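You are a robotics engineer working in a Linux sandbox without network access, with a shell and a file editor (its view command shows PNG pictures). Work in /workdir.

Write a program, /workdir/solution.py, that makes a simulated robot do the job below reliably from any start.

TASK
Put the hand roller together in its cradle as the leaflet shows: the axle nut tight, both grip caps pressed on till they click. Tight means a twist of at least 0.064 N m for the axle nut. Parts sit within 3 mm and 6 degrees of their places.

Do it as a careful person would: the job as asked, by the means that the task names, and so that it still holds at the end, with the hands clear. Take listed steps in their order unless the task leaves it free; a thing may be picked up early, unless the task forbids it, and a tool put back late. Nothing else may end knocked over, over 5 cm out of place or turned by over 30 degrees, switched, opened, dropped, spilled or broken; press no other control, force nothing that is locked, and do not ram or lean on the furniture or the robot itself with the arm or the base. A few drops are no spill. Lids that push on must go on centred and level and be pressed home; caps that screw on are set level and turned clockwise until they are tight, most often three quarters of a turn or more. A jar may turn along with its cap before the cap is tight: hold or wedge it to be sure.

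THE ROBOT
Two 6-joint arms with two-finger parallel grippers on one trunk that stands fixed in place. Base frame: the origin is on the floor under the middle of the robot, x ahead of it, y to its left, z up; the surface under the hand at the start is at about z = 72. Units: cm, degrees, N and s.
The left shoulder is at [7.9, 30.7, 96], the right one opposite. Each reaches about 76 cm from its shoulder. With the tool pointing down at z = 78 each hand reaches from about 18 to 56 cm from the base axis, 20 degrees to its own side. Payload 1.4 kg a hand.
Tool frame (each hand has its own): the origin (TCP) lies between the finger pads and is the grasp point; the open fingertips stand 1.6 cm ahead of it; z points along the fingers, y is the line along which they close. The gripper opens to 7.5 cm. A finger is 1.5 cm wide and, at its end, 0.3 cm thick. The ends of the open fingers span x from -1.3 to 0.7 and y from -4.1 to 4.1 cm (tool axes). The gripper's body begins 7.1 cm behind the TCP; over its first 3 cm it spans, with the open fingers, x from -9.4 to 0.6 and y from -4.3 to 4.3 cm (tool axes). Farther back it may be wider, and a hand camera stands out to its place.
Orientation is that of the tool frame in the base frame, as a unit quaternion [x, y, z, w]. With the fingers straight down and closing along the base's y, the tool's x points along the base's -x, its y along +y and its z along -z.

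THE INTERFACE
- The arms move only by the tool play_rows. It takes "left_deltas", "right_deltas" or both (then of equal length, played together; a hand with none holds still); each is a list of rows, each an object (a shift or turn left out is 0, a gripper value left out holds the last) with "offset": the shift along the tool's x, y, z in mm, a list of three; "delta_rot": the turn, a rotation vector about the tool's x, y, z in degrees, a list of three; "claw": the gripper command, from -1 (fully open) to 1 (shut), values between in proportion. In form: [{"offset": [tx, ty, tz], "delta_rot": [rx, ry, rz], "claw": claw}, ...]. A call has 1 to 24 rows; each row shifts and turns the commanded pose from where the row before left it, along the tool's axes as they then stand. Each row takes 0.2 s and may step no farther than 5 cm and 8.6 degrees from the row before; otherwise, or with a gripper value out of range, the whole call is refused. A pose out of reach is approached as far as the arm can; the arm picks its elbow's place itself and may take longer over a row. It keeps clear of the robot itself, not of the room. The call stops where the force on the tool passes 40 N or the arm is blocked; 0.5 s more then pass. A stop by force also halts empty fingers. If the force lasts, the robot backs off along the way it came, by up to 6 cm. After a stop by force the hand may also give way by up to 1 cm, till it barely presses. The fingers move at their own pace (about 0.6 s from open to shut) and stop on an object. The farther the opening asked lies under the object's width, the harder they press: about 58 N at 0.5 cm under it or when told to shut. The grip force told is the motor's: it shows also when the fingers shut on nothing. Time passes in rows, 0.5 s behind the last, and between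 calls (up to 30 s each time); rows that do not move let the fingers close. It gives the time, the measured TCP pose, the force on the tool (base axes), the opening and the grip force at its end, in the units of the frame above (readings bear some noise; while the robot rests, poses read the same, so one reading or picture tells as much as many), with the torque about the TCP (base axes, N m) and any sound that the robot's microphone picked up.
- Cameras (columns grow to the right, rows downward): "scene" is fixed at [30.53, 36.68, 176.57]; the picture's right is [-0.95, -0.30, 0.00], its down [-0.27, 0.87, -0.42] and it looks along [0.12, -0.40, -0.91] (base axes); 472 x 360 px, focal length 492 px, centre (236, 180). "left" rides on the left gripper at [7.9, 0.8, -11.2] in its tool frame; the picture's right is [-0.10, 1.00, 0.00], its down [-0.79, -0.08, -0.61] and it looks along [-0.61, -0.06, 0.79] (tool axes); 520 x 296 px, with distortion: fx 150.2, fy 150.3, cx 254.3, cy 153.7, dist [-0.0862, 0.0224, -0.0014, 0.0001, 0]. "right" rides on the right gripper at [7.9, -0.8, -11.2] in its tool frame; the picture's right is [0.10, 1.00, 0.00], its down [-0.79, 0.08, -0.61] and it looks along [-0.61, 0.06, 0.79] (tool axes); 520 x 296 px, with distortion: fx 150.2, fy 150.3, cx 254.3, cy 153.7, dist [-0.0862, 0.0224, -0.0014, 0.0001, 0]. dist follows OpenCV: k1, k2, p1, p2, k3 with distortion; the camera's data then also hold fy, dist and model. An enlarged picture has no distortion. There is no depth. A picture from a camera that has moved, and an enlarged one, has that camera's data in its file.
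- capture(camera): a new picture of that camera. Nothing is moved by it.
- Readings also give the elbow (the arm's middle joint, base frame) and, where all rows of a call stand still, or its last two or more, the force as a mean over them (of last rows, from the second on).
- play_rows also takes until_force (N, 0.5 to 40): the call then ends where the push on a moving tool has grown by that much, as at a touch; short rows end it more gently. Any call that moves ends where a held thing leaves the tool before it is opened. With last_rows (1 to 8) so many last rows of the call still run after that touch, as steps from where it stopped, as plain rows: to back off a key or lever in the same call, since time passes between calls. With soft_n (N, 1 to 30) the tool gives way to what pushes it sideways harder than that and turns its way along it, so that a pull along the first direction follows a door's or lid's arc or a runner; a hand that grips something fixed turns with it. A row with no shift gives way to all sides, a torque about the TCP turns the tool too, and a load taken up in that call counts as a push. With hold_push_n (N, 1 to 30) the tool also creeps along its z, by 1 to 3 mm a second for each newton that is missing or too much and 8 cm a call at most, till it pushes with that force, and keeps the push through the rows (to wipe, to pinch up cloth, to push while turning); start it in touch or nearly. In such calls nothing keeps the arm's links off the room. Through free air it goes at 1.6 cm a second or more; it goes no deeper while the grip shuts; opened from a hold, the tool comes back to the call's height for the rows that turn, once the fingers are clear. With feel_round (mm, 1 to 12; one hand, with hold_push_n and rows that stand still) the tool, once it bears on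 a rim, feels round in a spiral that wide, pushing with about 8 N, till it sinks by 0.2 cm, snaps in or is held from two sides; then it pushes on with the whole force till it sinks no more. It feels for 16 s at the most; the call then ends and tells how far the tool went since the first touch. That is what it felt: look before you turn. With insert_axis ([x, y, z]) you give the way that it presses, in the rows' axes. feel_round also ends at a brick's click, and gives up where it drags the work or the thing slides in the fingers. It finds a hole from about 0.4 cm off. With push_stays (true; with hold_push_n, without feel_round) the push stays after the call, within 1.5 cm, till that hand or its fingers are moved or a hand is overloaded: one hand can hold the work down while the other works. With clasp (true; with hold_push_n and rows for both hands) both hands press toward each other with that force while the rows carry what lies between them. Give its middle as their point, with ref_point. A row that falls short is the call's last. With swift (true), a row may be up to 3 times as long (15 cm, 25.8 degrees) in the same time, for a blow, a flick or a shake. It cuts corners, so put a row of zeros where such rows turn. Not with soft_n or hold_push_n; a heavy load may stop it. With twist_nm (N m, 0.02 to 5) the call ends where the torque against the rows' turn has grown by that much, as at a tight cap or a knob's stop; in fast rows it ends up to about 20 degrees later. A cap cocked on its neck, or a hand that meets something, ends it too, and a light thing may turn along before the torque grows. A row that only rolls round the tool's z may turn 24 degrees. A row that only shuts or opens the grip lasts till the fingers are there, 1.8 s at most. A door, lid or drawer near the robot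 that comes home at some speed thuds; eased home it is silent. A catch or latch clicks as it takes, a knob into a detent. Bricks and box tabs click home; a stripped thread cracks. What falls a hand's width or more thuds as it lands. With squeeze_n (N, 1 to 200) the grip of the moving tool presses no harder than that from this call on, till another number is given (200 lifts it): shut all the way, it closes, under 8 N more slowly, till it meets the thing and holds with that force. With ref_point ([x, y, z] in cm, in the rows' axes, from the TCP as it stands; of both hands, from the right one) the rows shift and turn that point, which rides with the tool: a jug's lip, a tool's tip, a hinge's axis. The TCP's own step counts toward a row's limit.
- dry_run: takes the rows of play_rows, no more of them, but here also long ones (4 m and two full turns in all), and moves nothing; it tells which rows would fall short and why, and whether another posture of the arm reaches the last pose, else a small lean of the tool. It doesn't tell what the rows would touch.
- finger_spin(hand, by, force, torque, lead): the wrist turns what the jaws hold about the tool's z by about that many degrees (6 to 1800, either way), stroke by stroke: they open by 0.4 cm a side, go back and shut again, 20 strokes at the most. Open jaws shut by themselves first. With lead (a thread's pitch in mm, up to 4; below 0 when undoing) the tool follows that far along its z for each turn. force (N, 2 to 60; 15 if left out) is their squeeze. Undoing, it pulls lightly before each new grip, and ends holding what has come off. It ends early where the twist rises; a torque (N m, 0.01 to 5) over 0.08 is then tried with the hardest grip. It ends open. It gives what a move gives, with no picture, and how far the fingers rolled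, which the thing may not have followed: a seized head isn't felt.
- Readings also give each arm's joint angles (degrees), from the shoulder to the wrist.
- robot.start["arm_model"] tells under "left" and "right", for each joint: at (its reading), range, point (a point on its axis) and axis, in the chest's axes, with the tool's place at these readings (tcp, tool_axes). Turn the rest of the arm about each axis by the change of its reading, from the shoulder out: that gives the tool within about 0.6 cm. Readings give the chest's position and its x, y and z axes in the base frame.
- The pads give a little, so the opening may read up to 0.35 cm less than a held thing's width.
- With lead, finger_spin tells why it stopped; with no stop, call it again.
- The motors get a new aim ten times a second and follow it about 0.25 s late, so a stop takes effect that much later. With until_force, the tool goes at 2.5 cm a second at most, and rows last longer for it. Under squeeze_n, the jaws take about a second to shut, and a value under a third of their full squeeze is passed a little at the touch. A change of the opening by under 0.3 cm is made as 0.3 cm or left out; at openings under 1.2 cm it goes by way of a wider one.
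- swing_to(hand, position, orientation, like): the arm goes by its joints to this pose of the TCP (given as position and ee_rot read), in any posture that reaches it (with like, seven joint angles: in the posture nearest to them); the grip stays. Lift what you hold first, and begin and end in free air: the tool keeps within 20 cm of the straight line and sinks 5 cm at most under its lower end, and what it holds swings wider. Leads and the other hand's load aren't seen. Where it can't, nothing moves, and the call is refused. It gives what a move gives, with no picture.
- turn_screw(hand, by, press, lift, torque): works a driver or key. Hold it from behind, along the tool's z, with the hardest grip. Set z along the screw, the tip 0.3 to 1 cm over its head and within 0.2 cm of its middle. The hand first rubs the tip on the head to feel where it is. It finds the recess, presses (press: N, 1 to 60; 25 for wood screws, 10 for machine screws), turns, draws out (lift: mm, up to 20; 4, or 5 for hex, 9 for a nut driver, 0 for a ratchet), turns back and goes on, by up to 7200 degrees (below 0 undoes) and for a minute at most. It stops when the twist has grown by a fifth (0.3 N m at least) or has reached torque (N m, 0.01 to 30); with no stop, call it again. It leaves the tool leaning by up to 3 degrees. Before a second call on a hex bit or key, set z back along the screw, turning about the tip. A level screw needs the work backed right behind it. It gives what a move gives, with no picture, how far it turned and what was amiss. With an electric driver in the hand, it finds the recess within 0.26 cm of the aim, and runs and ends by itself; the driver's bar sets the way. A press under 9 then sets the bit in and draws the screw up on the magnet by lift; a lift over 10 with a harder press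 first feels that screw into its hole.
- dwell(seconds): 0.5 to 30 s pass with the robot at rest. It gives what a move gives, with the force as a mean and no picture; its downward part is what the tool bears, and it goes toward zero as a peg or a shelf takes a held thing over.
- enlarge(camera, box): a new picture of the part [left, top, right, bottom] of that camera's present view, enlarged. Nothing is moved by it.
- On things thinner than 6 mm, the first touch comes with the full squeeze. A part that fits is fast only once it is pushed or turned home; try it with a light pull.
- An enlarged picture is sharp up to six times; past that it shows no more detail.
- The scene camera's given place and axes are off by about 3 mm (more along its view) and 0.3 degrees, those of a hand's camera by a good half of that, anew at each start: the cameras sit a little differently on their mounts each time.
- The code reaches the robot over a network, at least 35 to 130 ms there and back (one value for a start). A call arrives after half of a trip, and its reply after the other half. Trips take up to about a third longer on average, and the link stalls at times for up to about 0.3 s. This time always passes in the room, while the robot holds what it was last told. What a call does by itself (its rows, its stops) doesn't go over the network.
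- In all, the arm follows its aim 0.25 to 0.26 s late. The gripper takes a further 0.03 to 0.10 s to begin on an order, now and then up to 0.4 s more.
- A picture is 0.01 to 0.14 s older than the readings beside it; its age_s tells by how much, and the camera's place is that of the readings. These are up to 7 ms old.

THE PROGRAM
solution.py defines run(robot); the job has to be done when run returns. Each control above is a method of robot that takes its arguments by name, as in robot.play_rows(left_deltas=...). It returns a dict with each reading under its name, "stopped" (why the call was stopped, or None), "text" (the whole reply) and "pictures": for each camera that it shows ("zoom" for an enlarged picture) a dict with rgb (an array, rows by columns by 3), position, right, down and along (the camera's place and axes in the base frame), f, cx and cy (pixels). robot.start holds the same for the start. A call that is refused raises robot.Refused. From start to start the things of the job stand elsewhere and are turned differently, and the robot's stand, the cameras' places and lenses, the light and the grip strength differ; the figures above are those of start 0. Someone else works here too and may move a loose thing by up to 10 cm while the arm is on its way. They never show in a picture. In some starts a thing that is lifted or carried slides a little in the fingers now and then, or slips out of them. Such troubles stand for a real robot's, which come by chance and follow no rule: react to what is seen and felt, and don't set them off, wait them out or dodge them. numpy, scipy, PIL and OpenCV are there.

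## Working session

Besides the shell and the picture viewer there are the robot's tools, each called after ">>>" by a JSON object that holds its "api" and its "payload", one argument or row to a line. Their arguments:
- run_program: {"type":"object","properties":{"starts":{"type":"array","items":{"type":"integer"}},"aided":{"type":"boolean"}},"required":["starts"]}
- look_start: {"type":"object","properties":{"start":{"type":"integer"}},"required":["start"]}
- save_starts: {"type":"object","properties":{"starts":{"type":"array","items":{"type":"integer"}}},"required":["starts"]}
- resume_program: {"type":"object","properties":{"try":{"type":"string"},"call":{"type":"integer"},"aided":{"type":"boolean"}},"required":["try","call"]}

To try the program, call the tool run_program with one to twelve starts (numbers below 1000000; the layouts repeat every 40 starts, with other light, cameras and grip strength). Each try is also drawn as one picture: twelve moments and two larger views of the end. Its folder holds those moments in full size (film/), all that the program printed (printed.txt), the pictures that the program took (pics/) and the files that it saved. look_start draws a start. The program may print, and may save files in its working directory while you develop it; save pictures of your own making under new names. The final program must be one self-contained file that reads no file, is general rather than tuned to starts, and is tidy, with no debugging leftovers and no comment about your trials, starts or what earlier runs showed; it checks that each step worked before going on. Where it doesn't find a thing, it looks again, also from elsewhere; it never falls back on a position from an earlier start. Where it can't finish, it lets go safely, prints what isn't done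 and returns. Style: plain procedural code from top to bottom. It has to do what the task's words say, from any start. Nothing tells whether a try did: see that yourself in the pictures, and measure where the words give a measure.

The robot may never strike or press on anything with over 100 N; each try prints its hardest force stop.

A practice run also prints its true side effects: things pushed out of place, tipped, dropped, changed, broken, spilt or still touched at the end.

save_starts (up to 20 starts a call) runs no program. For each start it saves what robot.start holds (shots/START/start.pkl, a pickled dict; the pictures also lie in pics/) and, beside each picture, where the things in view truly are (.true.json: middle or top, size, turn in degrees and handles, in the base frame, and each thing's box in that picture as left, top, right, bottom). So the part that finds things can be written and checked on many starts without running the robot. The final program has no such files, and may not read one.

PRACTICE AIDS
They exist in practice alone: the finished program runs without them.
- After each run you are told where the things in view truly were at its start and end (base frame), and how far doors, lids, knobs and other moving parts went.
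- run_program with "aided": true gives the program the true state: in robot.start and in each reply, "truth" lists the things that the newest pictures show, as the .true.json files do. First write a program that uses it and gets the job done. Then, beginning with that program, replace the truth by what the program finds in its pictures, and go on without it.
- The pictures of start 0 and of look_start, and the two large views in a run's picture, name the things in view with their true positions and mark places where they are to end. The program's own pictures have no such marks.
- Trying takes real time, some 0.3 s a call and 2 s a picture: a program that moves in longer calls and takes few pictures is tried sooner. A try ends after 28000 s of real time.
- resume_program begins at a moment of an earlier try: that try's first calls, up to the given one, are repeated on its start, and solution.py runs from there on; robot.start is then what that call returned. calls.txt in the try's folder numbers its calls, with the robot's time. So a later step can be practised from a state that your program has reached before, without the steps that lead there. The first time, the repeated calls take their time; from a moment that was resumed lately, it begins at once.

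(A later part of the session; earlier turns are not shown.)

```bash
cd /workdir; sed -n 520,965p /tmp/built.py
```

```text
def along_lines(lines, spacing):
    points, tangents = [], []
    for corners in lines:
        corners = np.array(corners, float)
        run = np.r_[0, np.cumsum(np.linalg.norm(np.diff(corners, axis=0), axis=1))]
        n = int(np.ceil(run[-1] / spacing)) + 4
        at = [np.stack([np.interp((np.arange(n) + 0.5) * run[-1] / n + d, run, c) for c in corners.T], 1) for d in (-0.03, 0, 0.03)]
        points.append(at[1])
        tangents.append(unit(at[2] - at[0]))
    return np.concatenate(points), np.concatenate(tangents)


def skin_of(corners, spacing=0.45):
    hull, points = ConvexHull(corners), []
    for a, b, c in corners[hull.simplices]:
        n = int(np.ceil(2 * max(np.linalg.norm(b - a), np.linalg.norm(c - a), np.linalg.norm(c - b)) / spacing))
        i, j = np.triu_indices(n + 1)
        points.append(a + np.outer(i / n, b - a) + np.outer(1 - j / n, c - a))
    points = np.concatenate(points)
    return points[np.unique(np.round(points / spacing), axis=0, return_index=True)[1]]


def make_shape(solids, lines, posts=(), spacing=0.16):
    solids = [np.array(s, float) for s in solids] + [drum(r, z0, z1, x, y) for x, y, r, z0, z1 in posts]
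    corners = np.concatenate(solids)
    return dict(solids=[planes_of(s) for s in solids], edges=along_lines(lines, spacing), posts=posts, corners=corners, pieces=solids,
                skin=np.concatenate([skin_of(s) for s in solids]), middle=(corners.min(0) + corners.max(0)) / 2, round=False)


def turned_shape(sections, rims, solids=(), spacing=0.16):
    return dict(make_shape(solids, [ring(r, z, n=72) for r, z in rims], [(0, 0, *s) for s in sections], spacing), round=True)


def grip_shape():
    def outline(z):
        arcs = [ring(0.7, z, x, y, a, a + 90, 6) for x, y, a in ((4.5, 0.6, 0), (-4.5, 0.6, 90), (-4.5, -0.6, 180), (4.5, -0.6, 270))]
        return np.concatenate(arcs + [arcs[0][:1]])
    holes = [ring(0.3, z, x) for x in (-3.4, 3.4) for z in (0, 2.2)]
    return make_shape([np.r_[outline(0), outline(2.2)]], [outline(0), outline(2.2)] + holes, spacing=0.25)


def strip_shape(head, handle, holes=(), posts=(), tips=()):
    """A cranked steel strip along x with its head at x = 0; head and handle are the heights of its underside."""
    lines, solids = [ring(r, z, x) for x, r, z in tips], []
    for dz in (0, PLATE):
        side = np.array([(0.63, 0.9, head + dz), (2.9, 0.9, head + dz), (5.0, 0.9, handle + dz), (15.6, 0.9, handle + dz)])
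        lines += [side, side * [1, -1, 1], ring(1.1, head + dz, 0, 0, 55, 305), ring(0.9, handle + dz, 15.6, 0, -90, 90)]
        lines += [[p, p * [1, -1, 1]] for p in side[1:3]]
        lines += [ring(r, (handle if x else head) + dz, x) for x, r in holes]
    solids += [drum(1.1, head, head + PLATE), brick((0, 2.9), (-0.9, 0.9), (head, head + PLATE)),
               np.r_[brick([2.9], (-0.9, 0.9), (head, head + PLATE)), brick([5.0], (-0.9, 0.9), (handle, handle + PLATE))],
               np.r_[brick([5.0], (-0.9, 0.9), (handle, handle + PLATE)), drum(0.9, handle, handle + PLATE, 15.6)]]
    return make_shape(solids, lines, posts, spacing=0.25)


def fixtures_shape():
    """The cradle and the three rests that stand on the mat."""
    blocks = [((3.85, 7.15), (-10.25, -0.4), (0, 3.45)), ((4.0, 7.0), (-11.3, -10.55), (0, 3.7)),
              ((3.55, 7.45), (4.7, 7.95), (0, 0.27)), ((-10.3, -7.7), (5.3, 6.1), (0, 4.0)),
              ((-10.3, -7.7), (0.0, 0.8), (0, 0.8)), ((-10.3, -7.7), (-8.4, -7.6), (0, 0.8))]
    return make_shape([brick(*b) for b in blocks], [brick(x, y, z[1:])[[0, 1, 3, 2, 0]] for x, y, z in blocks])


PLATE, CRANK, PIN_AT = 0.3, 3.1, (7.8, 14.6)
AXLE_TOP, PIN_TOP = 10.2, 6.8
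SHAPES = dict(
    bush=turned_shape([(1.5, 0, 0.7), (0.8, 0.7, 1.35)], [(1.5, 0), (1.5, 0.7), (0.8, 0.7), (0.7, 1.5), (0.345, 0), (0.345, 1.5)],
                      [drum(0.7, 1.35, 1.5)]),
    core=turned_shape([(1.25, 0, 7)], [(r, z) for r in (1.25, 0.85) for z in (0, 7)]),
    sleeve=turned_shape([(1.88, 0, 7)], [(r, z) for r in (1.87, 1.38) for z in (0, 7)], spacing=0.2),
    nut=turned_shape([(1.1, 0, 1)], [(r, z) for r in (1.08, 0.31) for z in (0, 1)], spacing=0.12),
    cap=turned_shape([(0.7, 0, 1.0)], [(0.7, 0), (0.7, 1.0), (0.25, 0)], [drum(0.4, 1.0, 1.2)], spacing=0.1),
    grip=grip_shape(),
    arm=strip_shape(CRANK, 0, holes=[(0, 0.35)] + [(x, 0.3) for x in PIN_AT]),
    frame=strip_shape(0, CRANK, tips=[(0, 0.2, AXLE_TOP)] + [(x, 0.13, PIN_TOP) for x in PIN_AT],
                      posts=[(0, 0, 0.3, *z) for z in ((PLATE, 8.8), (8.8, AXLE_TOP - 0.15))]
                      + [(x, 0, 0.25, *z) for x in PIN_AT for z in ((3.4, 5.9), (5.9, PIN_TOP - 0.3))]),
    fixtures=fixtures_shape())


def resting(kind, R):
    """The pose, turned so, of a part that rests on the mat with its middle over the origin."""
    shape = SHAPES[kind]
    return pose(-R @ shape["middle"] * [1, 1, 0] - (shape["corners"] @ R[2]).min() * UP, R)


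def stances(kind, *turns):
    return [resting(kind, turn(axis, degrees)) for axis, degrees in turns]


STANCES = dict(
    bush=stances("bush", ("x", 0), ("x", 180), ("x", 135)), core=stances("core", ("x", 0), ("x", 90)),
    sleeve=stances("sleeve", ("x", 0), ("x", 90)), nut=stances("nut", ("x", 0), ("x", 90)),
    cap=stances("cap", ("x", 0), ("x", 180), ("x", 90)), grip=stances("grip", ("x", 0), ("x", 90)),
    arm=stances("arm", ("x", 0), ("x", 86.3), ("x", -86.3)) + [resting("arm", turn("y", 10.2) @ turn("x", 180))])

FINGER = [np.r_[brick((-0.65, 0.55), (0, 0.17), [1.6]), brick([0.55], (0, 0.72), [-1.2]), brick([-3.85], (0, 0.5), [-1.2])],
          np.r_[brick([0.55], (0, 0.72), [-1.2]), brick([-3.85], (0, 0.5), [-1.2]), brick([-9.4], (0, 1.2), [-4.4]),
                brick((-9.4, 0.55), (0, 2.35), (-5.3, -7.1))]]
PALM = [brick((-9.4, 0.6), (-5, 5), (-10, -6.3)), brick((-7.6, -1.2), (-3.2, 3.2), (-21, -10)),
        brick((-1.2, 7), (-1.4, 1.4), (-13.5, -11.3)), brick((6, 10.5), (-2.8, 2.8), (-14.5, -9.6))]
FINGER_PLANES, PALM_PLANES = [planes_of(s) for s in FINGER], [planes_of(s) for s in PALM]
PALM_POINTS = np.concatenate(PALM + [skin_of(s, 3.5) for s in PALM])
SHAPES["hand"] = make_shape([np.r_[s + [0, 0.4, 0], s * [1, -1, 1] - [0, 0.4, 0]] for s in FINGER]
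                            + [brick((-12, 13), (-7.5, 7.5), (-35, -6.3))], [FINGER[0]])


def hand_points(width):
    finger = np.concatenate(FINGER) + [0, width / 2, 0]
    return np.concatenate([finger, finger * [1, -1, 1], PALM_POINTS])


def hand_solids(width):
    finger = [p - np.outer(p[:, 1], [0, 0, 0, width / 2]) for p in FINGER_PLANES]
    return finger + [p * [1, -1, 1, 1] for p in finger] + PALM_PLANES


def distance_to(solids, points):
    """Roughly how far points lie outside the solids."""
    return np.min([(points @ p[:, :3].T + p[:, 3]).max(-1) for p in solids], 0)


def hidden_by(solids, T, points, eye, grow):
    """Which points the solids, standing at T and grown a little, hide from the eye."""
    points, eye = carry(inverse(T), points), carry(inverse(T), eye)
    hidden = np.zeros(len(points), bool)
    for planes in solids:
        a = points @ planes[:, :3].T + planes[:, 3] - grow
        slope = planes[:, :3] @ eye + planes[:, 3] - grow - a
        t = -a / np.where(np.abs(slope) < 1e-9, 1e-9, slope)
        hidden |= np.maximum(np.where(slope < 0, t, -9).max(1), 0) < np.minimum(np.where(slope >= 0, t, 9).min(1), 1)
    return hidden


def unhidden(view, points, others):
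    eye = view["T"][:3, 3]
    seen = in_picture(view, points) & ~hidden_by(hand_solids(view["width"])[:5], view["tool"], points, eye, 0.07)
    for kind, T in others:
        if seen.any():
            seen[seen] = ~hidden_by(SHAPES[kind]["solids"], T, points[seen], eye, 0.03)
    return seen


def own_edges(shape, eye):
    """The edges and outlines of a shape that face an eye given in its own frame."""
    points, tangents = [shape["edges"][0]], [shape["edges"][1]]
    for x, y, radius, bottom, top in shape["posts"]:
        towards = eye[:2] - [x, y]
        half = np.arccos(min(radius / max(np.linalg.norm(towards), 1e-6), 1))
        z = np.linspace(bottom + 0.08, top - 0.08, int(min((top - bottom) / 0.12, 24)) + 2)
        for angle in np.arctan2(towards[1], towards[0]) + np.array([-half, half]):
            points.append(np.c_[0 * z + x + radius * np.cos(angle), 0 * z + y + radius * np.sin(angle), z])
            tangents.append(np.tile(UP, (len(z), 1)))
    points, tangents = np.concatenate(points), np.concatenate(tangents)
    facing_eye = ~hidden_by(shape["solids"], np.eye(4), points, eye, -0.02)
    return points[facing_eye], tangents[facing_eye]


# ---------------------------------------------------------------- fitting shapes to pictures

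def light_of(view):
    """The picture in units of light, in which a blurred edge stays in its place."""
    if "light" not in view:
        view["light"] = cv2.GaussianBlur((view["rgb"].astype(np.float32) / 255) ** 2.2, (0, 0), 0.7)
    return view["light"]


def shown_edges(view, shape, T, others):
    """Edge points in the shape's frame that the view shows, with their normals in the picture."""
    points, tangents = own_edges(shape, carry(inverse(T), view["T"][:3, 3]))
    seen = unhidden(view, carry(T, points), others) if "width" in view else in_picture(view, carry(T, points))
    points, tangents = points[seen], tangents[seen]
    along = np.einsum("nij,nj->ni", pixel_motion(view, carry(T, points)), tangents @ T[:3, :3].T)
    return points, unit(along[:, ::-1] * [-1, 1])


def edge_profiles(view, pixels, normals, reach):
    """The step in light and the contrast across each point, every half pixel."""
    offsets = np.arange(-np.ceil(reach) - 1.5, np.ceil(reach) + 1.6, 0.5)
    across = pixels[:, None] + offsets[:, None] * normals[:, None]
    sideways = normals[:, None, ::-1] * [-1, 1]
    light = sum(sample(light_of(view), across + s * sideways) for s in (-1.5, 0, 1.5)) / 3
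    return offsets[2:-2], *[np.linalg.norm(c[:, 4:] - c[:, :-4], axis=2) for c in (light, np.log(light ** 0.45 + 0.1))]


def edge_marks(view, shape, T, others, reach):
    points, normals = shown_edges(view, shape, T, others)
    if len(points) < 5:
        return None
    pixels = project(view, carry(T, points))
    offsets, step, contrast = edge_profiles(view, pixels, normals, reach)
    a, b, c, contrast = step[:, :-2], step[:, 1:-1], step[:, 2:], contrast[:, 1:-1]
    liking = np.where((b >= a) & (b > c), np.sqrt(np.minimum(contrast, 0.6)) * np.exp(-(offsets[1:-1] / reach) ** 2), 0)
    n, k = np.arange(len(points)), liking.argmax(1)
    a, b, c = a[n, k], b[n, k], c[n, k]
    shift = offsets[1:-1][k] + 0.25 * (a - c) / np.minimum(a - 2 * b + c, -1e-9)
    weight = np.clip((contrast[n, k] - 0.06) / 0.2, 0, 1) * (liking[n, k] > 0)
    return points, normals, pixels + normals * np.clip(shift, -50, 50)[:, None], weight


def fit_shape(views, shape, T, spread, others=(), reach=0.2, expected=None):
    """Pose that lays a shape's edges on the pictures, the share of edges found, and the covariance.

    spread is the covariance of a twist about the shape's middle, round the expected pose."""
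    expected = T if expected is None else expected
    prior, share, H = np.linalg.inv(spread), 0.0, np.zeros((6, 6))
    for stage in (1.0, 0.55, 0.3, 0.0):
        sets = []
        for view in views:
            pixels_per_cm = view["f"] / max(depth_of(view, carry(T, shape["middle"])), 5)
            window = max(stage * reach * pixels_per_cm, 1.8)
            marks = edge_marks(view, shape, T, others, window)
            sets += [] if marks is None else [(view, window, *marks)]
        if not sets:
            break
        for k in range(3):
            pivot, H, b, hits = carry(T, shape["middle"]), np.zeros((6, 6)), np.zeros(6), []
            for view, window, points, normals, found, weight in sets:
                placed = carry(T, points)
                miss = np.sum((found - project(view, placed)) * normals, 1)
                g = np.einsum("ni,nij->nj", normals, pixel_motion(view, placed))
                A = np.c_[g, np.cross(placed - pivot, g)]
                w = weight / (1 + (miss / max(window / (1.5 + k), 1.0)) ** 2) ** 2 / 0.5 ** 2 * min(1, 30 / len(points))
                H, b = H + A.T @ (A * w[:, None]), b + A.T @ (w * miss)
                hits.append((weight > 0.15) & (np.abs(miss) < 1.2))
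            T = twisted(T, np.linalg.solve(H + prior, b - prior @ twist_between(expected, T, pivot)), pivot)
            share = np.concatenate(hits).mean()
    return T, share, np.linalg.inv(H + prior)


def spread_of(shift, degrees, axes=np.eye(3)):
    """Covariance of a twist with these deviations along and about the given axes."""
    R = np.kron(np.eye(2), axes)
    return R @ np.diag(np.r_[np.ones(3) * shift, np.ones(3) * np.radians(degrees)] ** 2) @ R.T


def calibrate_mount(hand):
    """Finds where the camera truly sits on the hand from the outline of the half-open fingers."""
    view = snap(hand, 3.2, carry(tool(hand), [0, 0, 0.5]))
    y = view.pop("width") / 2 + 0.04
    lines = [[(-2.55, y, -0.24), (-0.6, y, 1.46), (0.45, y, 1.46)], [(0.6, y, 1.46), (0.6, y + 0.17, 1.46)],
             [(0.6, y + 0.17, 1.41), (0.6, y + 0.66, -1.04)]]
    tips = dict(solids=[], posts=(), middle=np.zeros(3),
                edges=along_lines([np.array(line) * [1, side, 1] for line in lines for side in (1, -1)], 0.12))
    T, share, _ = fit_shape([view], tips, view["tool"], spread_of(0.15, 0.001), reach=0.3)
    if share > 0.6:
        arms[hand]["mount"] = inverse(T) @ view["T"]
    return share > 0.6


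# ---------------------------------------------------------------- keeping clear of things

BODY_MIDDLE, BODY_HALF = np.array([0.0, 0.0, 82.2]), np.array([16.9, 43.7, 4.6])
LEAFLET = np.array([-1.0, 0.0, 0.35, 18.5])
ABOVE_LOOSE_THINGS = 8.5


def obstacles(*but):
    return np.concatenate([carry(t["T"], SHAPES[t["kind"]]["skin"]) for name, t in things.items() if name not in but])


def above_ground(points):
    return np.minimum(points[:, 2] - TABLE, np.maximum(points[:, 2], (np.abs(points[:, :2]) - MAT_HALF).max(1))).min()


def off_body(points):
    return (np.abs(points + world["origin"] - BODY_MIDDLE) - BODY_HALF).max(-1)


def free_space(points):
    """How far a set of points stays from the table, the mat, the robot's body and the leaflet."""
    return min(above_ground(points), off_body(points).min(), (points @ LEAFLET[:3]).min() + LEAFLET[3])


def gap_to(solids, T, points, middle, half):
    local = carry(inverse(T), points)
    local = local[(np.abs(local - middle) < half + 3).all(1)]
    return distance_to(solids, local).min() if len(local) else 3.0


def part_gap(kind, T, points):
    shape = SHAPES[kind]
    return gap_to(shape["solids"], T, points, shape["middle"], np.ptp(shape["corners"], axis=0) / 2)


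def hand_gap(T, width, points):
    return min(free_space(carry(T, hand_points(width))),
               gap_to(hand_solids(width), T, points, [0, 0, -9.5], np.array([10, 6, 11.5])))


def body_points(hand):
    """The hand and its load, in the tool's frame."""
    arm = arms[hand]
    load = [carry(arm["hold"], SHAPES[things[arm["held"]]["kind"]]["corners"])] if arm["held"] else []
    return np.concatenate([hand_points(arm["width"])] + load)


def clearance(hand, T, points):
    arm = arms[hand]
    gap = min(hand_gap(T, arm["width"], points), free_space(carry(T, body_points(hand))))
    return min(gap, part_gap(things[arm["held"]]["kind"], T @ arm["hold"], points)) if arm["held"] else gap


# ---------------------------------------------------------------- ways through free air

def raised(hand, T, height):
    """The nearest pose in reach at which hand and load are above a height."""
    rise = max(height - carry(T, body_points(hand))[:, 2].min(), 0)
    return within_limits(hand, joints_for(hand, shifted(T, rise * UP))[0])


def detours(hand, start, goal):
    if np.linalg.norm((goal - start)[:2, 3]) < 9:
        yield []
    for height in ABOVE_LOOSE_THINGS + np.array([0.5, 2.5, 4.5, 7, 10, 14]):
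        ends = [raised(hand, T, height) for T in (start, goal)]
        yield ends
        yield [ends[0], raised(hand, within_limits(hand, np.mean([joints_for(hand, T)[0] for T in ends], 0)), height + 2), ends[1]]
    yield []
    for _ in range(150):
        ends = [shifted(T, world["dice"].uniform([-4, -5, 0], [8, 5, 14])) for T in (start, goal)]
        yield [within_limits(hand, joints_for(hand, T)[0] + world["dice"].normal(0, 0.1, 6)) for T in ends]


def route(hand, goal):
    """A way to a pose that keeps clear of everything known, as readings."""
    points, start, goal = obstacles(arms[hand]["held"]), arms[hand]["read"], read_of(hand, goal)
    ends = [(T, clearance(hand, true_of(hand, T), points) - 0.25) for T in (start, goal)]

    def is_clear(T):
        margin = min([1.5] + [gap + 0.15 * np.linalg.norm((T - end)[:3, 3]) for end, gap in ends])
        return clearance(hand, true_of(hand, T), points) > margin

    for via in detours(hand, start, goal):
        stops, path = [start, *via, goal], []
        for A, B in zip(stops, stops[1:]):
            leg = sweep(hand, A, B)
            if not all(map(is_clear, leg)):
                break
            path += leg + leg[-1:]
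        else:
            return path
    raise Trouble("no free way for the %s hand" % hand)


def travel(hand, goal):
    for other in HANDS:
        if other != hand:
            park(other)
    arms[hand]["parked"] = False
    follow(hand, route(hand, goal))


def approach(hand, goal, width):
    """Travels to a pose and sets the fingers' opening: beforehand, if setting it there could touch something."""
    points = obstacles()
    gaps = [hand_gap(goal, opening, points) for opening in np.linspace(width, arms[hand]["width"], 7)]
    if min(gaps) < min(gaps[0], 1.5) - 0.05:
        open_to(hand, width)
        travel(hand, goal)
    else:
        travel(hand, goal)
        open_to(hand, width)


def follow(hand, path):
    """Runs through readings, slowly where the arm is stretched out and would be set swaying."""
    rows = []
    for A, B in zip([arms[hand]["read"]] + path, path):
        slowness = np.interp(np.degrees(joints_for(hand, B)[0][2]), [40, 65], [3, 1])
        rows += line(A, B, 2.7 / slowness, 7.6 / slowness)
    reply = play(hand, rows)
    if reply["stopped"] or np.linalg.norm((arms[hand]["read"] - path[-1])[:3, 3]) > 3:
        raise Trouble("the %s hand did not get there (%s)" % (hand, reply["stopped"]))


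def park(hand):
    if not arms[hand]["parked"]:
        side = 1 if hand == "left" else -1
        follow(hand, route(hand, pose(np.array([29, 41 * side, 97]) - world["origin"], facing(15 * side))))
        arms[hand]["parked"] = True


# ---------------------------------------------------------------- short, exact moves

def glide(hand, goal):
    """Straight to a pose; eases off and gives up where the aim has run far ahead of the hand sideways."""
    arm, aim = arms[hand], read_of(hand, goal)
    ahead = arm["ahead"]
    if not play(hand, line(arm["read"], aim, 0.8, 4))["stopped"]:
        arm["ahead"] = ahead + (aim - arm["read"])[:3, 3] * [1, 1, 0]
    if np.linalg.norm(arm["ahead"]) > 2.2:
        play(hand, line(arm["read"], shifted(arm["read"], -arm["ahead"]), 0.8))
        raise Trouble("the %s hand is held back by something" % hand)


def misses(hand, goal, points):
    """How far points of the tool lie from their places, sideways and in height."""
    miss = carry(goal, points) - carry(tool(hand), points)
    return np.linalg.norm(miss[:, :2], axis=1).max(), np.abs(miss[:, 2]).max()


def nudge(hand, goal, points, gain=0.6, down=0.0):
    """Takes back most of what the soft joints left of the way to a pose, and sinks a little."""
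    now = tool(hand)
    pivot = carry(now, points).mean(0)
    glide(hand, shifted(twisted(now, gain * twist_between(now, goal, pivot), pivot), -down * UP))


def settle(hand, goal, points=np.zeros((1, 3)), sideways=0.06, height=0.1, tries=14):
    for _ in range(tries):
        if np.all(np.array(misses(hand, goal, points)) < (sideways, height)):
            return True
        nudge(hand, goal, points)
    return False


def rise(hand, by):
    goal = shifted(tool(hand), by * UP)
    goal = true_of(hand, within_limits(hand, joints_for(hand, read_of(hand, goal))[0])) if room_left(hand, read_of(hand, goal)) < 0 else goal
    for _ in range(3):
        glide(hand, goal)
        if goal[2, 3] - tool(hand)[2, 3] < 0.5:
            break


def open_to(hand, width):
    play(hand, [arms[hand]["read"]] * 3, claw=1 - 2 * min(width, 7.5) / 7.5, squeeze_n=200)


def shut(hand, squeeze):
    play(hand, [arms[hand]["read"]] * 6, claw=1, squeeze_n=squeeze)


# ---------------------------------------------------------------- grasps
# A grasp is a pose of the tool in the part's frame.  Each kind of part has its
# grasps, their widths and likings, the turns that leave the part unchanged, and
# its entries: at what roll and how much higher than usual it may be let go over
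# its seat where the arm's reach is short, with the liking for that.

FINGER_ROOM = 1.3


def about(point, R):
    return pose(point - R @ point, R)
```

```bash
cd /workdir; sed -n 965,1385p /tmp/built.py
```

```text
def round_grasps(kind, width, low, high, reversible):
    """Pinches across a cylinder, at every pitch, that take in its near end."""
    grasps, long = [], high - low > 3
    for pitch in np.arange(-180, 180, 7.5):
        R = facing(0, pitch)
        sense = 1 if R[2, 2] < 1e-6 else -1
        pad = np.array([0.4 * np.sin(np.radians(pitch)) * abs(R[2, 2]) * sense, 0, 0.8 if long else 1.25])
        ahead = -(sense * (np.array([(-0.65, 0, 1.6), (0.55, 0, 1.6)]) - pad) @ R[2]).min()
        depth = (2.0 if long else high - low - 0.22) - ahead
        level = high - depth if sense > 0 else low + depth
        if abs(R[2, 2]) < 0.5 and not long:
            level = (low + high) / 2
        grasps.append((pose(level * UP - R @ pad, R), width, -0.02 * min(abs(pitch), 180 - abs(pitch))))
    turns = [pose(R=turn("z", a)) for a in range(0, 360, 10)]
    return grasp_set(grasps, turns + [T @ about(SHAPES[kind]["middle"], turn("x", 180)) for T in turns if reversible])


def bar_grasps(width, places, edge, leans):
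    """Pinches across a bar; one that leans about the bar's edge holds by friction alone and is a late choice."""
    return [(pose(place - R @ [-0.1, 0, 0.9], R), width, liking - 0.02 * abs(pitch) - (2 + 0.05 * lean ** 2) * (lean != 0))
            for place, liking in places for azimuth in (0, 180) for pitch in np.arange(-30, 53, 7.5) for lean in leans
            for R in [rot(unit(edge) * np.radians(lean)) @ facing(azimuth, pitch)]]


def flat_grasps(middle, thickness, sides, azimuths):
    """Pinches on a bar's top and bottom: taken from above when it lies on its side, they reach farthest at its seat."""
    return [(pose(middle - R @ [-0.1, 0, 0.9] - [0, 0.3 * side, 0], R), thickness, -0.03 * abs(pitch))
            for side in sides for azimuth in azimuths for pitch in np.arange(-30, 31, 7.5)
            for R in [turn("x", 90 * side) @ facing(azimuth, pitch)]]


def grasp_set(grasps, turns, entries=()):
    poses, widths, likings = map(np.array, zip(*grasps))
    return dict(poses=poses, widths=widths, likings=likings, turns=np.array(turns), entries=[(0, 0, 0), *entries])


SLOPE = (2.1, 0, -CRANK)
GRASPS = dict(
    bush=round_grasps("bush", 3.0, 0, 0.7, False), core=round_grasps("core", 2.5, 0, 7, True),
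    sleeve=round_grasps("sleeve", 3.8, 0, 7, True), nut=round_grasps("nut", 2.2, 0, 1, True),
    cap=round_grasps("cap", 1.4, 0, 1, False),
    grip=grasp_set(bar_grasps(2.6, [((x, 0, 1.35), -0.3 * abs(x)) for x in (0, -1.5, 1.5, -3, 3)], (1, 0, 0), [0])
                   + flat_grasps(np.array([0, 0, 1.1]), 2.2, [1], [0]),
                   [about(SHAPES["grip"]["middle"], R) for R in [np.eye(3)] + [turn(axis, 180) for axis in "xyz"]],
                   [(0, 1.9, -0.5)] + [(roll, 2.4, -1 - 0.7 * abs(roll)) for roll in (0, -5, 5, -9, 9, -13, 13, -17, 17, -21, 21)]),
    arm=grasp_set(bar_grasps(1.8, [((4.2, 0, 1.3), 0), ((3.8, 0, 1.95), -0.3), ((3.3, 0, 2.7), -1)], SLOPE, (0, -8, 8, -13, 13, -18, 18))
                  + flat_grasps(np.array([11.2, 0, PLATE / 2]), PLATE, (1, -1), (0, 180)),
                  [np.eye(4)], [(0, 1.0, -0.5)]))


# ---------------------------------------------------------------- planning a carry
# Worths are at most zero: they count the want of room in the arm and dislike of the grasp.

AMPLE_ROOM, RELAY_COST = 3.5, 3.0
PALM_HULL = PALM_POINTS[ConvexHull(PALM_POINTS).vertices]


def worth_of(room):
    return np.where(room > 0, np.minimum(room - AMPLE_ROOM, 0) + 5 * np.minimum(room - 1.2, 0), -np.inf)


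def rate_grasp(hand, kind, k, places, lift):
    """The worth of a grasp at each of these poses of the part; minus infinity where it cannot be."""
    poses = places @ GRASPS[kind]["poses"][k]
    room = np.minimum(room_at(hand, poses), room_at(hand, pose(lift * UP) @ poses))
    floor = np.minimum((places[..., 2, :3] @ SHAPES[kind]["corners"].T).min(-1) + places[..., 2, 3], 0)
    hull = np.r_[hand_points(GRASPS[kind]["widths"][k] + FINGER_ROOM)[:-len(PALM_POINTS)], PALM_HULL]
    for normal, limit in ((UP, floor), (LEAFLET[:3], -LEAFLET[3])):
        lowest = (normal @ poses[..., :3, :3] @ hull.T).min(-1)
        room[lowest + poses[..., :3, 3] @ normal < limit + 0.14] = 0
    return worth_of(room) - world["failures"].count((hand, kind, k))


def usable(hand, T, width, lift, points):
    """Whether the tool can come straight down to a pose."""
    heights = np.arange(0, lift + 0.01, lift / 4)
    return (all(hand_gap(shifted(T, z * UP), width, points) > 0.12 + 0.1 * min(z, 3) for z in heights)
            and all(room_left(hand, read_of(hand, shifted(T, z * UP))) > 0.15 for z in (0, lift)))


def best_usable(hand, poses, worths, width, lift, points):
    """The pose with the most room for both the arm and the hand, and its worth."""
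    found = [(-np.inf, -np.inf, 0)]
    for k in np.argsort(-worths)[:24]:
        if worths[k] + 2 > max(found)[0] and usable(hand, poses[k], width, lift, points):
            q = joints_for(hand, poses[k])[0]
            gap = min(gap_to(hand_solids(width), poses[k], points, [0, 0, -9.5], np.array([10, 6, 11.5])), 1)
            found.append((worths[k] + 2 * gap - 0.4 * np.abs(q[4:]).sum(), worths[k] + gap - 1, k))
    _, worth, k = max(found)
    return poses[k], worth


def plan_carry(name, ends, lift, bonus=0.0):
    """The best way to take a part to one of these poses with a single grasp."""
    kind, points, options = things[name]["kind"], obstacles(name), []
    grasps = GRASPS[kind]
    starts = things[name]["T"] @ grasps["turns"]
    for hand in HANDS:
        for k, liking in enumerate(grasps["likings"]):
            picks = 0.5 * rate_grasp(hand, kind, k, starts, 3.0)
            if np.isfinite(picks.max()):
                places = rate_grasp(hand, kind, k, ends, lift) + bonus
                options.append((picks.max() + places.max() + liking, hand, k, picks, places))
    best = dict(worth=-np.inf)
    for hope, hand, k, picks, places in sorted(options, key=lambda option: -option[0])[:80]:
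        if hope <= best["worth"] + 0.3:
            break
        width, grasp = grasps["widths"][k], grasps["poses"][k]
        place, place_worth = best_usable(hand, ends @ grasp, places, width + 0.8, lift, points)
        pick, pick_worth = best_usable(hand, starts @ grasp, picks, width + FINGER_ROOM, 3.0, points)
        worth = pick_worth + place_worth + grasps["likings"][k]
        if worth > best["worth"]:
            best = dict(hand=hand, worth=worth, width=width, grasp=grasp, key=(hand, kind, k),
                        start=pick @ inverse(grasp), end=place @ inverse(grasp))
    return best


def last_grasps(name, ends, lift, bonus):
    """The worths of the best grasps with which a part can be put in one of these poses."""
    kind, points, worths = things[name]["kind"], obstacles(name), {}
    grasps = GRASPS[kind]
    rated = [(rate_grasp(hand, kind, k, ends, lift) + bonus + liking, hand, k)
             for hand in HANDS for k, liking in enumerate(grasps["likings"])]
    for places, hand, k in sorted(rated, key=lambda entry: -entry[0].max()):
        if places.max() <= max([-np.inf, *worths.values()]) - 4:
            break
        worths[hand, k] = best_usable(hand, ends @ grasps["poses"][k], places, grasps["widths"][k] + 0.8, lift, points)[1]
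    return worths


def tilt_between(kind, A, B):
    """By how much a part has to be tipped over to get from one pose to another."""
    return min(angle_between(up, B[2, :3]) for up in (A @ GRASPS[kind]["turns"])[:, 2, :3])


def depots(name, stances, leans, variety=0):
    """Free poses on the mat for putting a part down, each with the leans at which it may be let go there."""
    kind, points, found = things[name]["kind"], obstacles(name), []
    spots = np.array([(x, y, 0.0) for x in (-12, -8, -4, 0) for y in range(-30, 31, 5)])
    free = np.minimum([np.linalg.norm((points - spot)[:, :2], axis=1).min() for spot in spots], 6 if SHAPES[kind]["round"] else 9)
    liking = free - 0.1 * np.linalg.norm(spots + world["origin"] - [42, 0, MAT_HEIGHT], axis=1)
    liking += world["dice"].uniform(0, 1 + variety, len(spots))
    for _ in range(5):
        spot = spots[liking.argmax()]
        liking[np.linalg.norm(spots - spot, axis=1) < 7] = -np.inf
        for stance in stances:
            drop = 0 if SHAPES[kind]["round"] else 0.02
            ways = np.array([shifted(resting(kind, turn("x", lean) @ stance[:3, :3]), drop * abs(lean) * UP) for lean in leans])
            for yaw in range(0, 360, 30 if SHAPES[kind]["round"] else 15):
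                poses = pose(spot, turn("z", yaw)) @ ways
                on_mat = np.all(np.abs(carry(poses[0], SHAPES[kind]["corners"])[:, :2]) < MAT_HALF)
                found += [poses] if on_mat and part_gap(kind, poses[0], points) > 1.8 else []
    if not found:
        raise Trouble("there is no room to put the %s down" % name)
    return np.array(found)[:, :, None] @ GRASPS[kind]["turns"]


def plan_relay(name, end, at_end, variety):
    """The first carry of the best way to a pose on which the part is put down, or tipped over, between grasps."""
    kind = things[name]["kind"]
    likings, tipping = GRASPS[kind]["likings"], kind == "arm" or tilt_between(kind, things[name]["T"], end) > 45
    leans = np.array([0, 15, -15, 24, -24, 30, -30][:1 if not tipping else 3 if kind in ("core", "sleeve") else 7])
    places = depots(name, [T for T in STANCES[kind] if tipping or tilt_between(kind, T, end) < 45], leans, variety)
    pairs = [(hand, k) for hand in HANDS for k in range(len(likings)) if (hand, k) in at_end or tipping and likings[k] > -3]
    at_depot = np.array([rate_grasp(hand, kind, k, places, 3.0).max(-1) for hand, k in pairs])
    holding, costs = np.array([at_end.get(pair, -np.inf) for pair in pairs]), RELAY_COST + np.abs(leans) / 8
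    for _ in range(3):
        onward = (0.5 * at_depot[:, :, 0] + holding[:, None]).max(0)[:, None] - costs
        holding = np.maximum(holding, (at_depot + onward).max((1, 2)) + likings[[k for _, k in pairs]])
    return plan_carry(name, places.reshape(-1, 4, 4), 3.0, np.repeat(onward.ravel(), places.shape[2]))


def plan_way(name, end, lift):
    """The next carry on a part's way to a pose, and whether it is the last."""
    grasps = GRASPS[things[name]["kind"]]
    ends = np.concatenate([end @ pose(height * UP, turn("x", roll)) @ grasps["turns"] for roll, height, _ in grasps["entries"]])
    bonus = np.repeat([liking for *_, liking in grasps["entries"]], len(grasps["turns"]))
    direct, relay = plan_carry(name, ends, lift, bonus), dict(worth=-np.inf)
    at_end = last_grasps(name, ends, lift, bonus) if direct["worth"] < -RELAY_COST - 1 else {}
    hope = max([-np.inf, *at_end.values()]) - RELAY_COST - 1
    for variety in range(0, 10, 2):
        if direct["worth"] < hope and relay["worth"] < hope - 5 - variety / 3:
            relay = max(relay, plan_relay(name, end, at_end, variety), key=lambda plan: plan["worth"])
    if max(direct["worth"], relay["worth"]) == -np.inf:
        raise Trouble("the %s cannot be brought to its place" % name)
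    return (relay, False) if relay["worth"] > direct["worth"] + 1 else (direct, True)


# ---------------------------------------------------------------- looking at things

GAZE = 20.0


def middle_of(name):
    return carry(things[name]["T"], SHAPES[things[name]["kind"]]["middle"])


def others_than(*names):
    return [(t["kind"], t["T"]) for name, t in things.items() if name not in names]


def close_up(hand, points):
    """An enlarged picture that just takes in the points."""
    arm = arms[hand]
    lens = dict(T=tool(hand) @ arm["mount"], f=arm["lens"][0], centre=arm["lens"][1])
    pixels = project(lens, points)
    zoom = np.clip(np.min(arm["size"] / (np.ptp(pixels, axis=0) + 14)), 1.3, 6)
    return snap(hand, zoom, lens["T"][:3, 3] + 15 * rays(lens, (pixels.min(0) + pixels.max(0)) / 2))


def corners_of(name):
    return carry(things[name]["T"], SHAPES[things[name]["kind"]]["corners"])


def viewpoints(hand, target, distance, points):
    """Tool poses from which the camera sees the points, with how good each is."""
    eye, cloud, options = arms[hand]["mount"][:3, 3], obstacles(), []
    ray = turn("y", -GAZE) @ UP
    for azimuth in range(-165, 166, 15):
        for pitch in (-10, 0, 12, 25, 38, 50, 62):
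            R = facing(azimuth, pitch)
            T = pose(target - R @ (eye + distance * ray), R)
            room = room_at(hand, T)
            if room > 0.8 and hand_gap(T, 7.5, cloud) > 2:
                hidden = hidden_by(hand_solids(7.5)[:5], T, points, carry(T, eye), 0.5)
                hidden |= off_body(np.linspace(carry(T, eye), points, 20)).min(0) < 0.8
                for kind, place in others_than():
                    hidden |= hidden_by(SHAPES[kind]["solids"], place, points, carry(T, eye), -0.1)
                roll = abs(joints_for(hand, T)[0][5])
                options.append((min(room, 3) - 10 * hidden.mean() - 0.04 * abs(pitch - 18) - 0.5 * roll, azimuth, T))
    return options


def two_views(*subjects, distance=21):
    """A wide picture and a close one of each set of points, from each of two sides."""
    points = np.concatenate([s[np.linspace(0, len(s) - 1, 16).astype(int)] for s in subjects])
    target, pairs = (points.min(0) + points.max(0)) / 2, []
    for farther in (0, 5, 10):
        for hand in [] if pairs else HANDS:
            options = viewpoints(hand, target, distance + farther, points)
            pairs += [(a[0] + b[0] + 0.12 * min(b[1] - a[1], 75) + 3 * (not arms[hand]["parked"]), hand, a[2], b[2])
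                      for a in options for b in options if 0 < b[1] - a[1] <= 90]
    if not pairs:
        raise Trouble("no place to look from")
    _, hand, *poses = max(pairs, key=lambda pair: pair[0])
    views = []
    for T in sorted(poses, key=lambda T: angle_between(T[:3, 0], tool(hand)[:3, 0])):
        travel(hand, T)
        if arms[hand]["width"] < 7:
            open_to(hand, 7.5)
        views += [look(hand, 1.6, target)] + [close_up(hand, subject) for subject in subjects]
    return views


def refit(name, views, shift, degrees, reach=0.2, axes=None):
    """Pose of a thing from pictures, the share of its edges found, and the covariance."""
    kind, T = things[name]["kind"], things[name]["T"]
    spread = spread_of(shift, degrees, np.eye(3) if axes is None else axes)
    if SHAPES[kind]["round"]:
        level = np.eye(6) - np.outer(np.r_[0, 0, 0, T[:3, 2]], np.r_[0, 0, 0, T[:3, 2]]) * 0.999
        spread = level @ spread @ level
    squash = np.eye(4)
    for arm in arms.values():
        if arm["held"] == name and kind == "sleeve":
            squash[1, 1] = min((arm["width"] - 0.03) / 3.76, 1)
    T, share, cov = fit_shape(views, SHAPES[kind], T @ squash, spread, others_than(name, "fixtures"), reach)
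    return T @ inverse(squash), share, cov


# ---------------------------------------------------------------- finding the mat

CRADLED = pose([5.5, 6.0, 0.0], turn("z", -90))


def sight_from(hand, place, pitch):
    """The camera's pose by the mat's grid in a close picture and its outline in a wide one, and where that puts the mat."""
    goal = within_limits(hand, joints_for(hand, read_of(hand, pose(place, facing(0, pitch))))[0])
    follow(hand, sweep(hand, arms[hand]["read"], goal) + [goal])
    if not arms[hand]["calibrated"]:
        open_to(hand, 4.5)
        arms[hand]["calibrated"] = calibrate_mount(hand)
        open_to(hand, 7.5)
    wide = snap(hand, 1.25, carry(tool(hand), [0, 0, 12.0]))
    on_mat = np.argwhere(wide["inner"])[:, ::-1]
    if len(on_mat) < 1500:
        return None
    view = snap(hand, 2.2, on_plane(wide, np.median(on_mat, 0)[None], 0)[0])
    rough = grid_search(view, 8.8)
    if rough is None:
        return None
    middle = np.r_[mat_middle(wide, rough), 0]
    fit = grid_fit(view, shifted(rough, -middle), spread_of(1.0, 2.0))
    middle = middle - twist_between(view["T"], rough, view["tool"][:3, 3])[:3] * [1, 1, 0]
    return fit and dict(view=view, fit=fit, middle=middle, read=arms[hand]["read"])


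def first_sights(hand):
    """Looks for the mat, then from over its own end of it, until two sights agree."""
    side, sights = 1 if hand == "left" else -1, []
    arms[hand]["parked"] = False
    for x, y, height in ((38, 22, 20), (42, 14, 17), (34, 26, 17), (46, 24, 19), (40, 30, 15), (36, 18, 22)) * 2:
        place = np.array([x, y * side, height], float)
        if sights:
            place = np.minimum(sights[-1]["middle"] + [x - 50, (22 + y / 3) * side, height - 2], [44, 99, 18])
        sight = sight_from(hand, place, 10 if sights else 0)
        for earlier in sights if sight else []:
            if np.linalg.norm(sight["middle"] - earlier["middle"]) < 1.3:
                return earlier, sight
        sights += [sight] if sight else []
    raise Trouble("the mat cannot be seen")


def find_mat():
    things.update(frame=dict(kind="frame", T=CRADLED), fixtures=dict(kind="fixtures", T=np.eye(4)))
    sights = first_sights("left") + first_sights("right")
    middle = np.mean([sight["middle"] for sight in sights], 0)
    world["origin"] = world["origin"] + middle
    for sight in sights:
        hand = sight["view"]["hand"]
        fade_rest(hand, 20)
        arms[hand]["read"] = shifted(sight["read"], -middle)
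        learn_from(dict(hand=hand, tool=tool(hand), T=tool(hand) @ arms[hand]["mount"]), sight["fit"])


def overview(shift):
    """Pictures from high above spots all over the mat, shifted along it, the nearer hand taking each."""
    views = []
    spots = [(x, y + shift) for k, y in enumerate(range(35, -36, -14)) for x in ((3, -14), (-14, 3))[k % 2]]
    for hand in sorted(HANDS, key=lambda hand: arms[hand]["parked"]):
        for x, y in spots:
            if (y + world["origin"][1] > 0) != (hand == "left"):
                continue
            target, options = np.array([x, y, 0.0]), []
            for pitch in range(-12, 40, 6):
                for azimuth in range(-45, 46, 15):
                    for distance in (28, 32):
                        R = facing(azimuth, pitch)
                        T = pose(target - R @ (arms[hand]["mount"][:3, 3] + distance * turn("y", -12) @ UP), R)
                        points = carry(T, hand_points(7.5))
                        if room_at(hand, T) > 1.5 and points[:, 2].min() > 12 and free_space(points) > 2:
                            options.append((abs(pitch + 3) + 0.2 * abs(azimuth) + distance, len(options), T))
            if options:
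                travel(hand, min(options)[2])
                views.append(look(hand, 2.1, target))
    return views


# ---------------------------------------------------------------- finding the parts
# The pictures' edges are laid on level planes, where the outline of each kind of part is
# sought in each stance and direction.  The best matches are then fitted and compared.

CELL, LEVEL, WAYS = 0.2, 0.25, 12
FIELD_CORNER, FIELD_SIZE = np.array([-33.0, -55.0]), (305, 550)
BUSHES = ("lower bush", "upper bush")
TINTS = dict(sleeve=((-1.1, 1.05, -0.1), (0.45, 0.3, 0.15)), core=((-0.2, 0.25, 0.05), (0.5, 0.35, 0.2)),
             grip=((-0.45, 0.8, 0.28), (0.4, 0.17, 0.14)), arm=((-0.1, 0.42, 0.03), (0.8, 0.17, 0.17)),
             bush=((0.35, 0.4, 0.0), (0.4, 0.15, 0.14)), nut=((-0.35, 0.62, 0.65), (0.55, 0.25, 0.27)),
             cap=((-0.85, 0.38, 0.0), (0.45, 0.2, 0.15)))


def edge_layers(view, known):
    """The picture's unexplained edges as they fall on the mat's plane round the camera, a layer for each direction."""
    eye = view["T"][:3, 3]
    pixels = project(view, np.dstack([*np.mgrid[-260:260, -260:260] * 0.1, np.zeros((520, 520))]) + eye * [1, 1, 0])
    fingers = [(finger + [0, view["width"] / 2, 0]) * [1, side, 1] for finger in FINGER for side in (1, -1)]
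    solids = [carry(view["tool"], finger) for finger in fingers] + [carry(T, s) for kind, T in known for s in SHAPES[kind]["pieces"]]
    free = np.ones(view["teal"].shape, np.uint8)
    for solid in solids:
        cv2.fillConvexPoly(free, cv2.convexHull(project(view, solid).astype(np.int32)), 0)
    shown = sample(cv2.erode(free, np.ones((7, 7), np.uint8), borderValue=0).astype(np.float32), pixels)
    gx, gy = np.gradient(sample(np.log(light_of(view) ** 0.45 + 0.1), pixels), axis=(0, 1))
    twice = np.sum(gy * gy - gx * gx, 2) - 2j * np.sum(gx * gy, 2)
    strength = np.clip((np.sqrt(np.abs(twice)) - 0.02) / 0.045, 0, 1) * shown * (1 - sample(view["inner"], pixels))
    lengthwise = np.maximum(-np.cos(np.angle(twice)), 0) ** 2
    long_lines = np.clip(3 * (strength * lengthwise).sum(1) / (shown.sum(1) + 100) - 0.6, 0, 1)
    strength *= 1 - cv2.dilate(long_lines[:, None], np.ones((3, 1), np.uint8)) * lengthwise
    turned = (np.angle(twice)[None] - 2 * np.pi * np.arange(WAYS)[:, None, None] / WAYS).astype(np.float32)
    return eye, shown, np.uint8(255 * strength * np.maximum(np.cos(turned), 0) ** 3)


def edge_field(layers, level, way):
    """How clearly the views agree on an edge at a height and in a direction, cell by cell."""
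    total, count = 0, 0.7
    for eye, shown, strengths in layers:
        scale = 10 * eye[2] / (eye[2] - level * LEVEL)
        x, y = (FIELD_CORNER - eye[:2]) * scale + 260
        M = np.array([[scale * CELL, 0, y], [0, scale * CELL, x]])
        seen, strength = (cv2.warpAffine(image, M, FIELD_SIZE[::-1], flags=cv2.INTER_LINEAR | cv2.WARP_INVERSE_MAP)
                          for image in (shown, strengths[way]))
        total, count = total + strength / np.float32(255), count + seen
    return total / count


def outline_matches(layers, fields, kind, T):
    """How well the outline of a part turned and raised as T matches, shifted to each cell."""
    points, tangents = own_edges(SHAPES[kind], carry(inverse(T), 100 * UP))
    points, tangents = carry(T, points), tangents @ T[:3, :3].T
    level = np.nonzero(np.abs(tangents[:, 2]) < 0.8)[0]
    level = level[::len(level) // 70 + 1]
    score = np.zeros((FIELD_SIZE[0] - 100, FIELD_SIZE[1] - 100), np.float32)
    for (x, y, z), tangent in zip(points[level], tangents[level]):
        key = (round(z / LEVEL), round(heading(tangent) * WAYS / 180) % WAYS)
        if key not in fields:
            fields[key] = edge_field(layers, *key)
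        i, j = 50 + round(x / CELL), 50 + round(y / CELL)
        score += fields[key][i:i + score.shape[0], j:j + score.shape[1]]
    return score / len(level)


def likely_poses(layers, fields, kind, stance, count):
    """The best matches for a kind of part in one stance."""
    upright = SHAPES[kind]["round"] and abs(stance[2, 2]) > 0.99
    length = np.ptp(SHAPES[kind]["corners"], axis=0).max()
    yaws = [0] if upright else np.arange(0, 360 if kind in ("arm", "bush", "cap") else 180, min(50 / length, 20))
    poses = [pose(z * UP, turn("z", yaw)) @ stance for yaw in yaws for z in (TABLE, 0) + (0.7, 1.4) * (kind == "arm")]
    best, which = 0, 0
    for k, T in enumerate(poses):
        score = outline_matches(layers, fields, kind, T)
        best, which = np.maximum(best, score), np.where(score > best, k, which)
```

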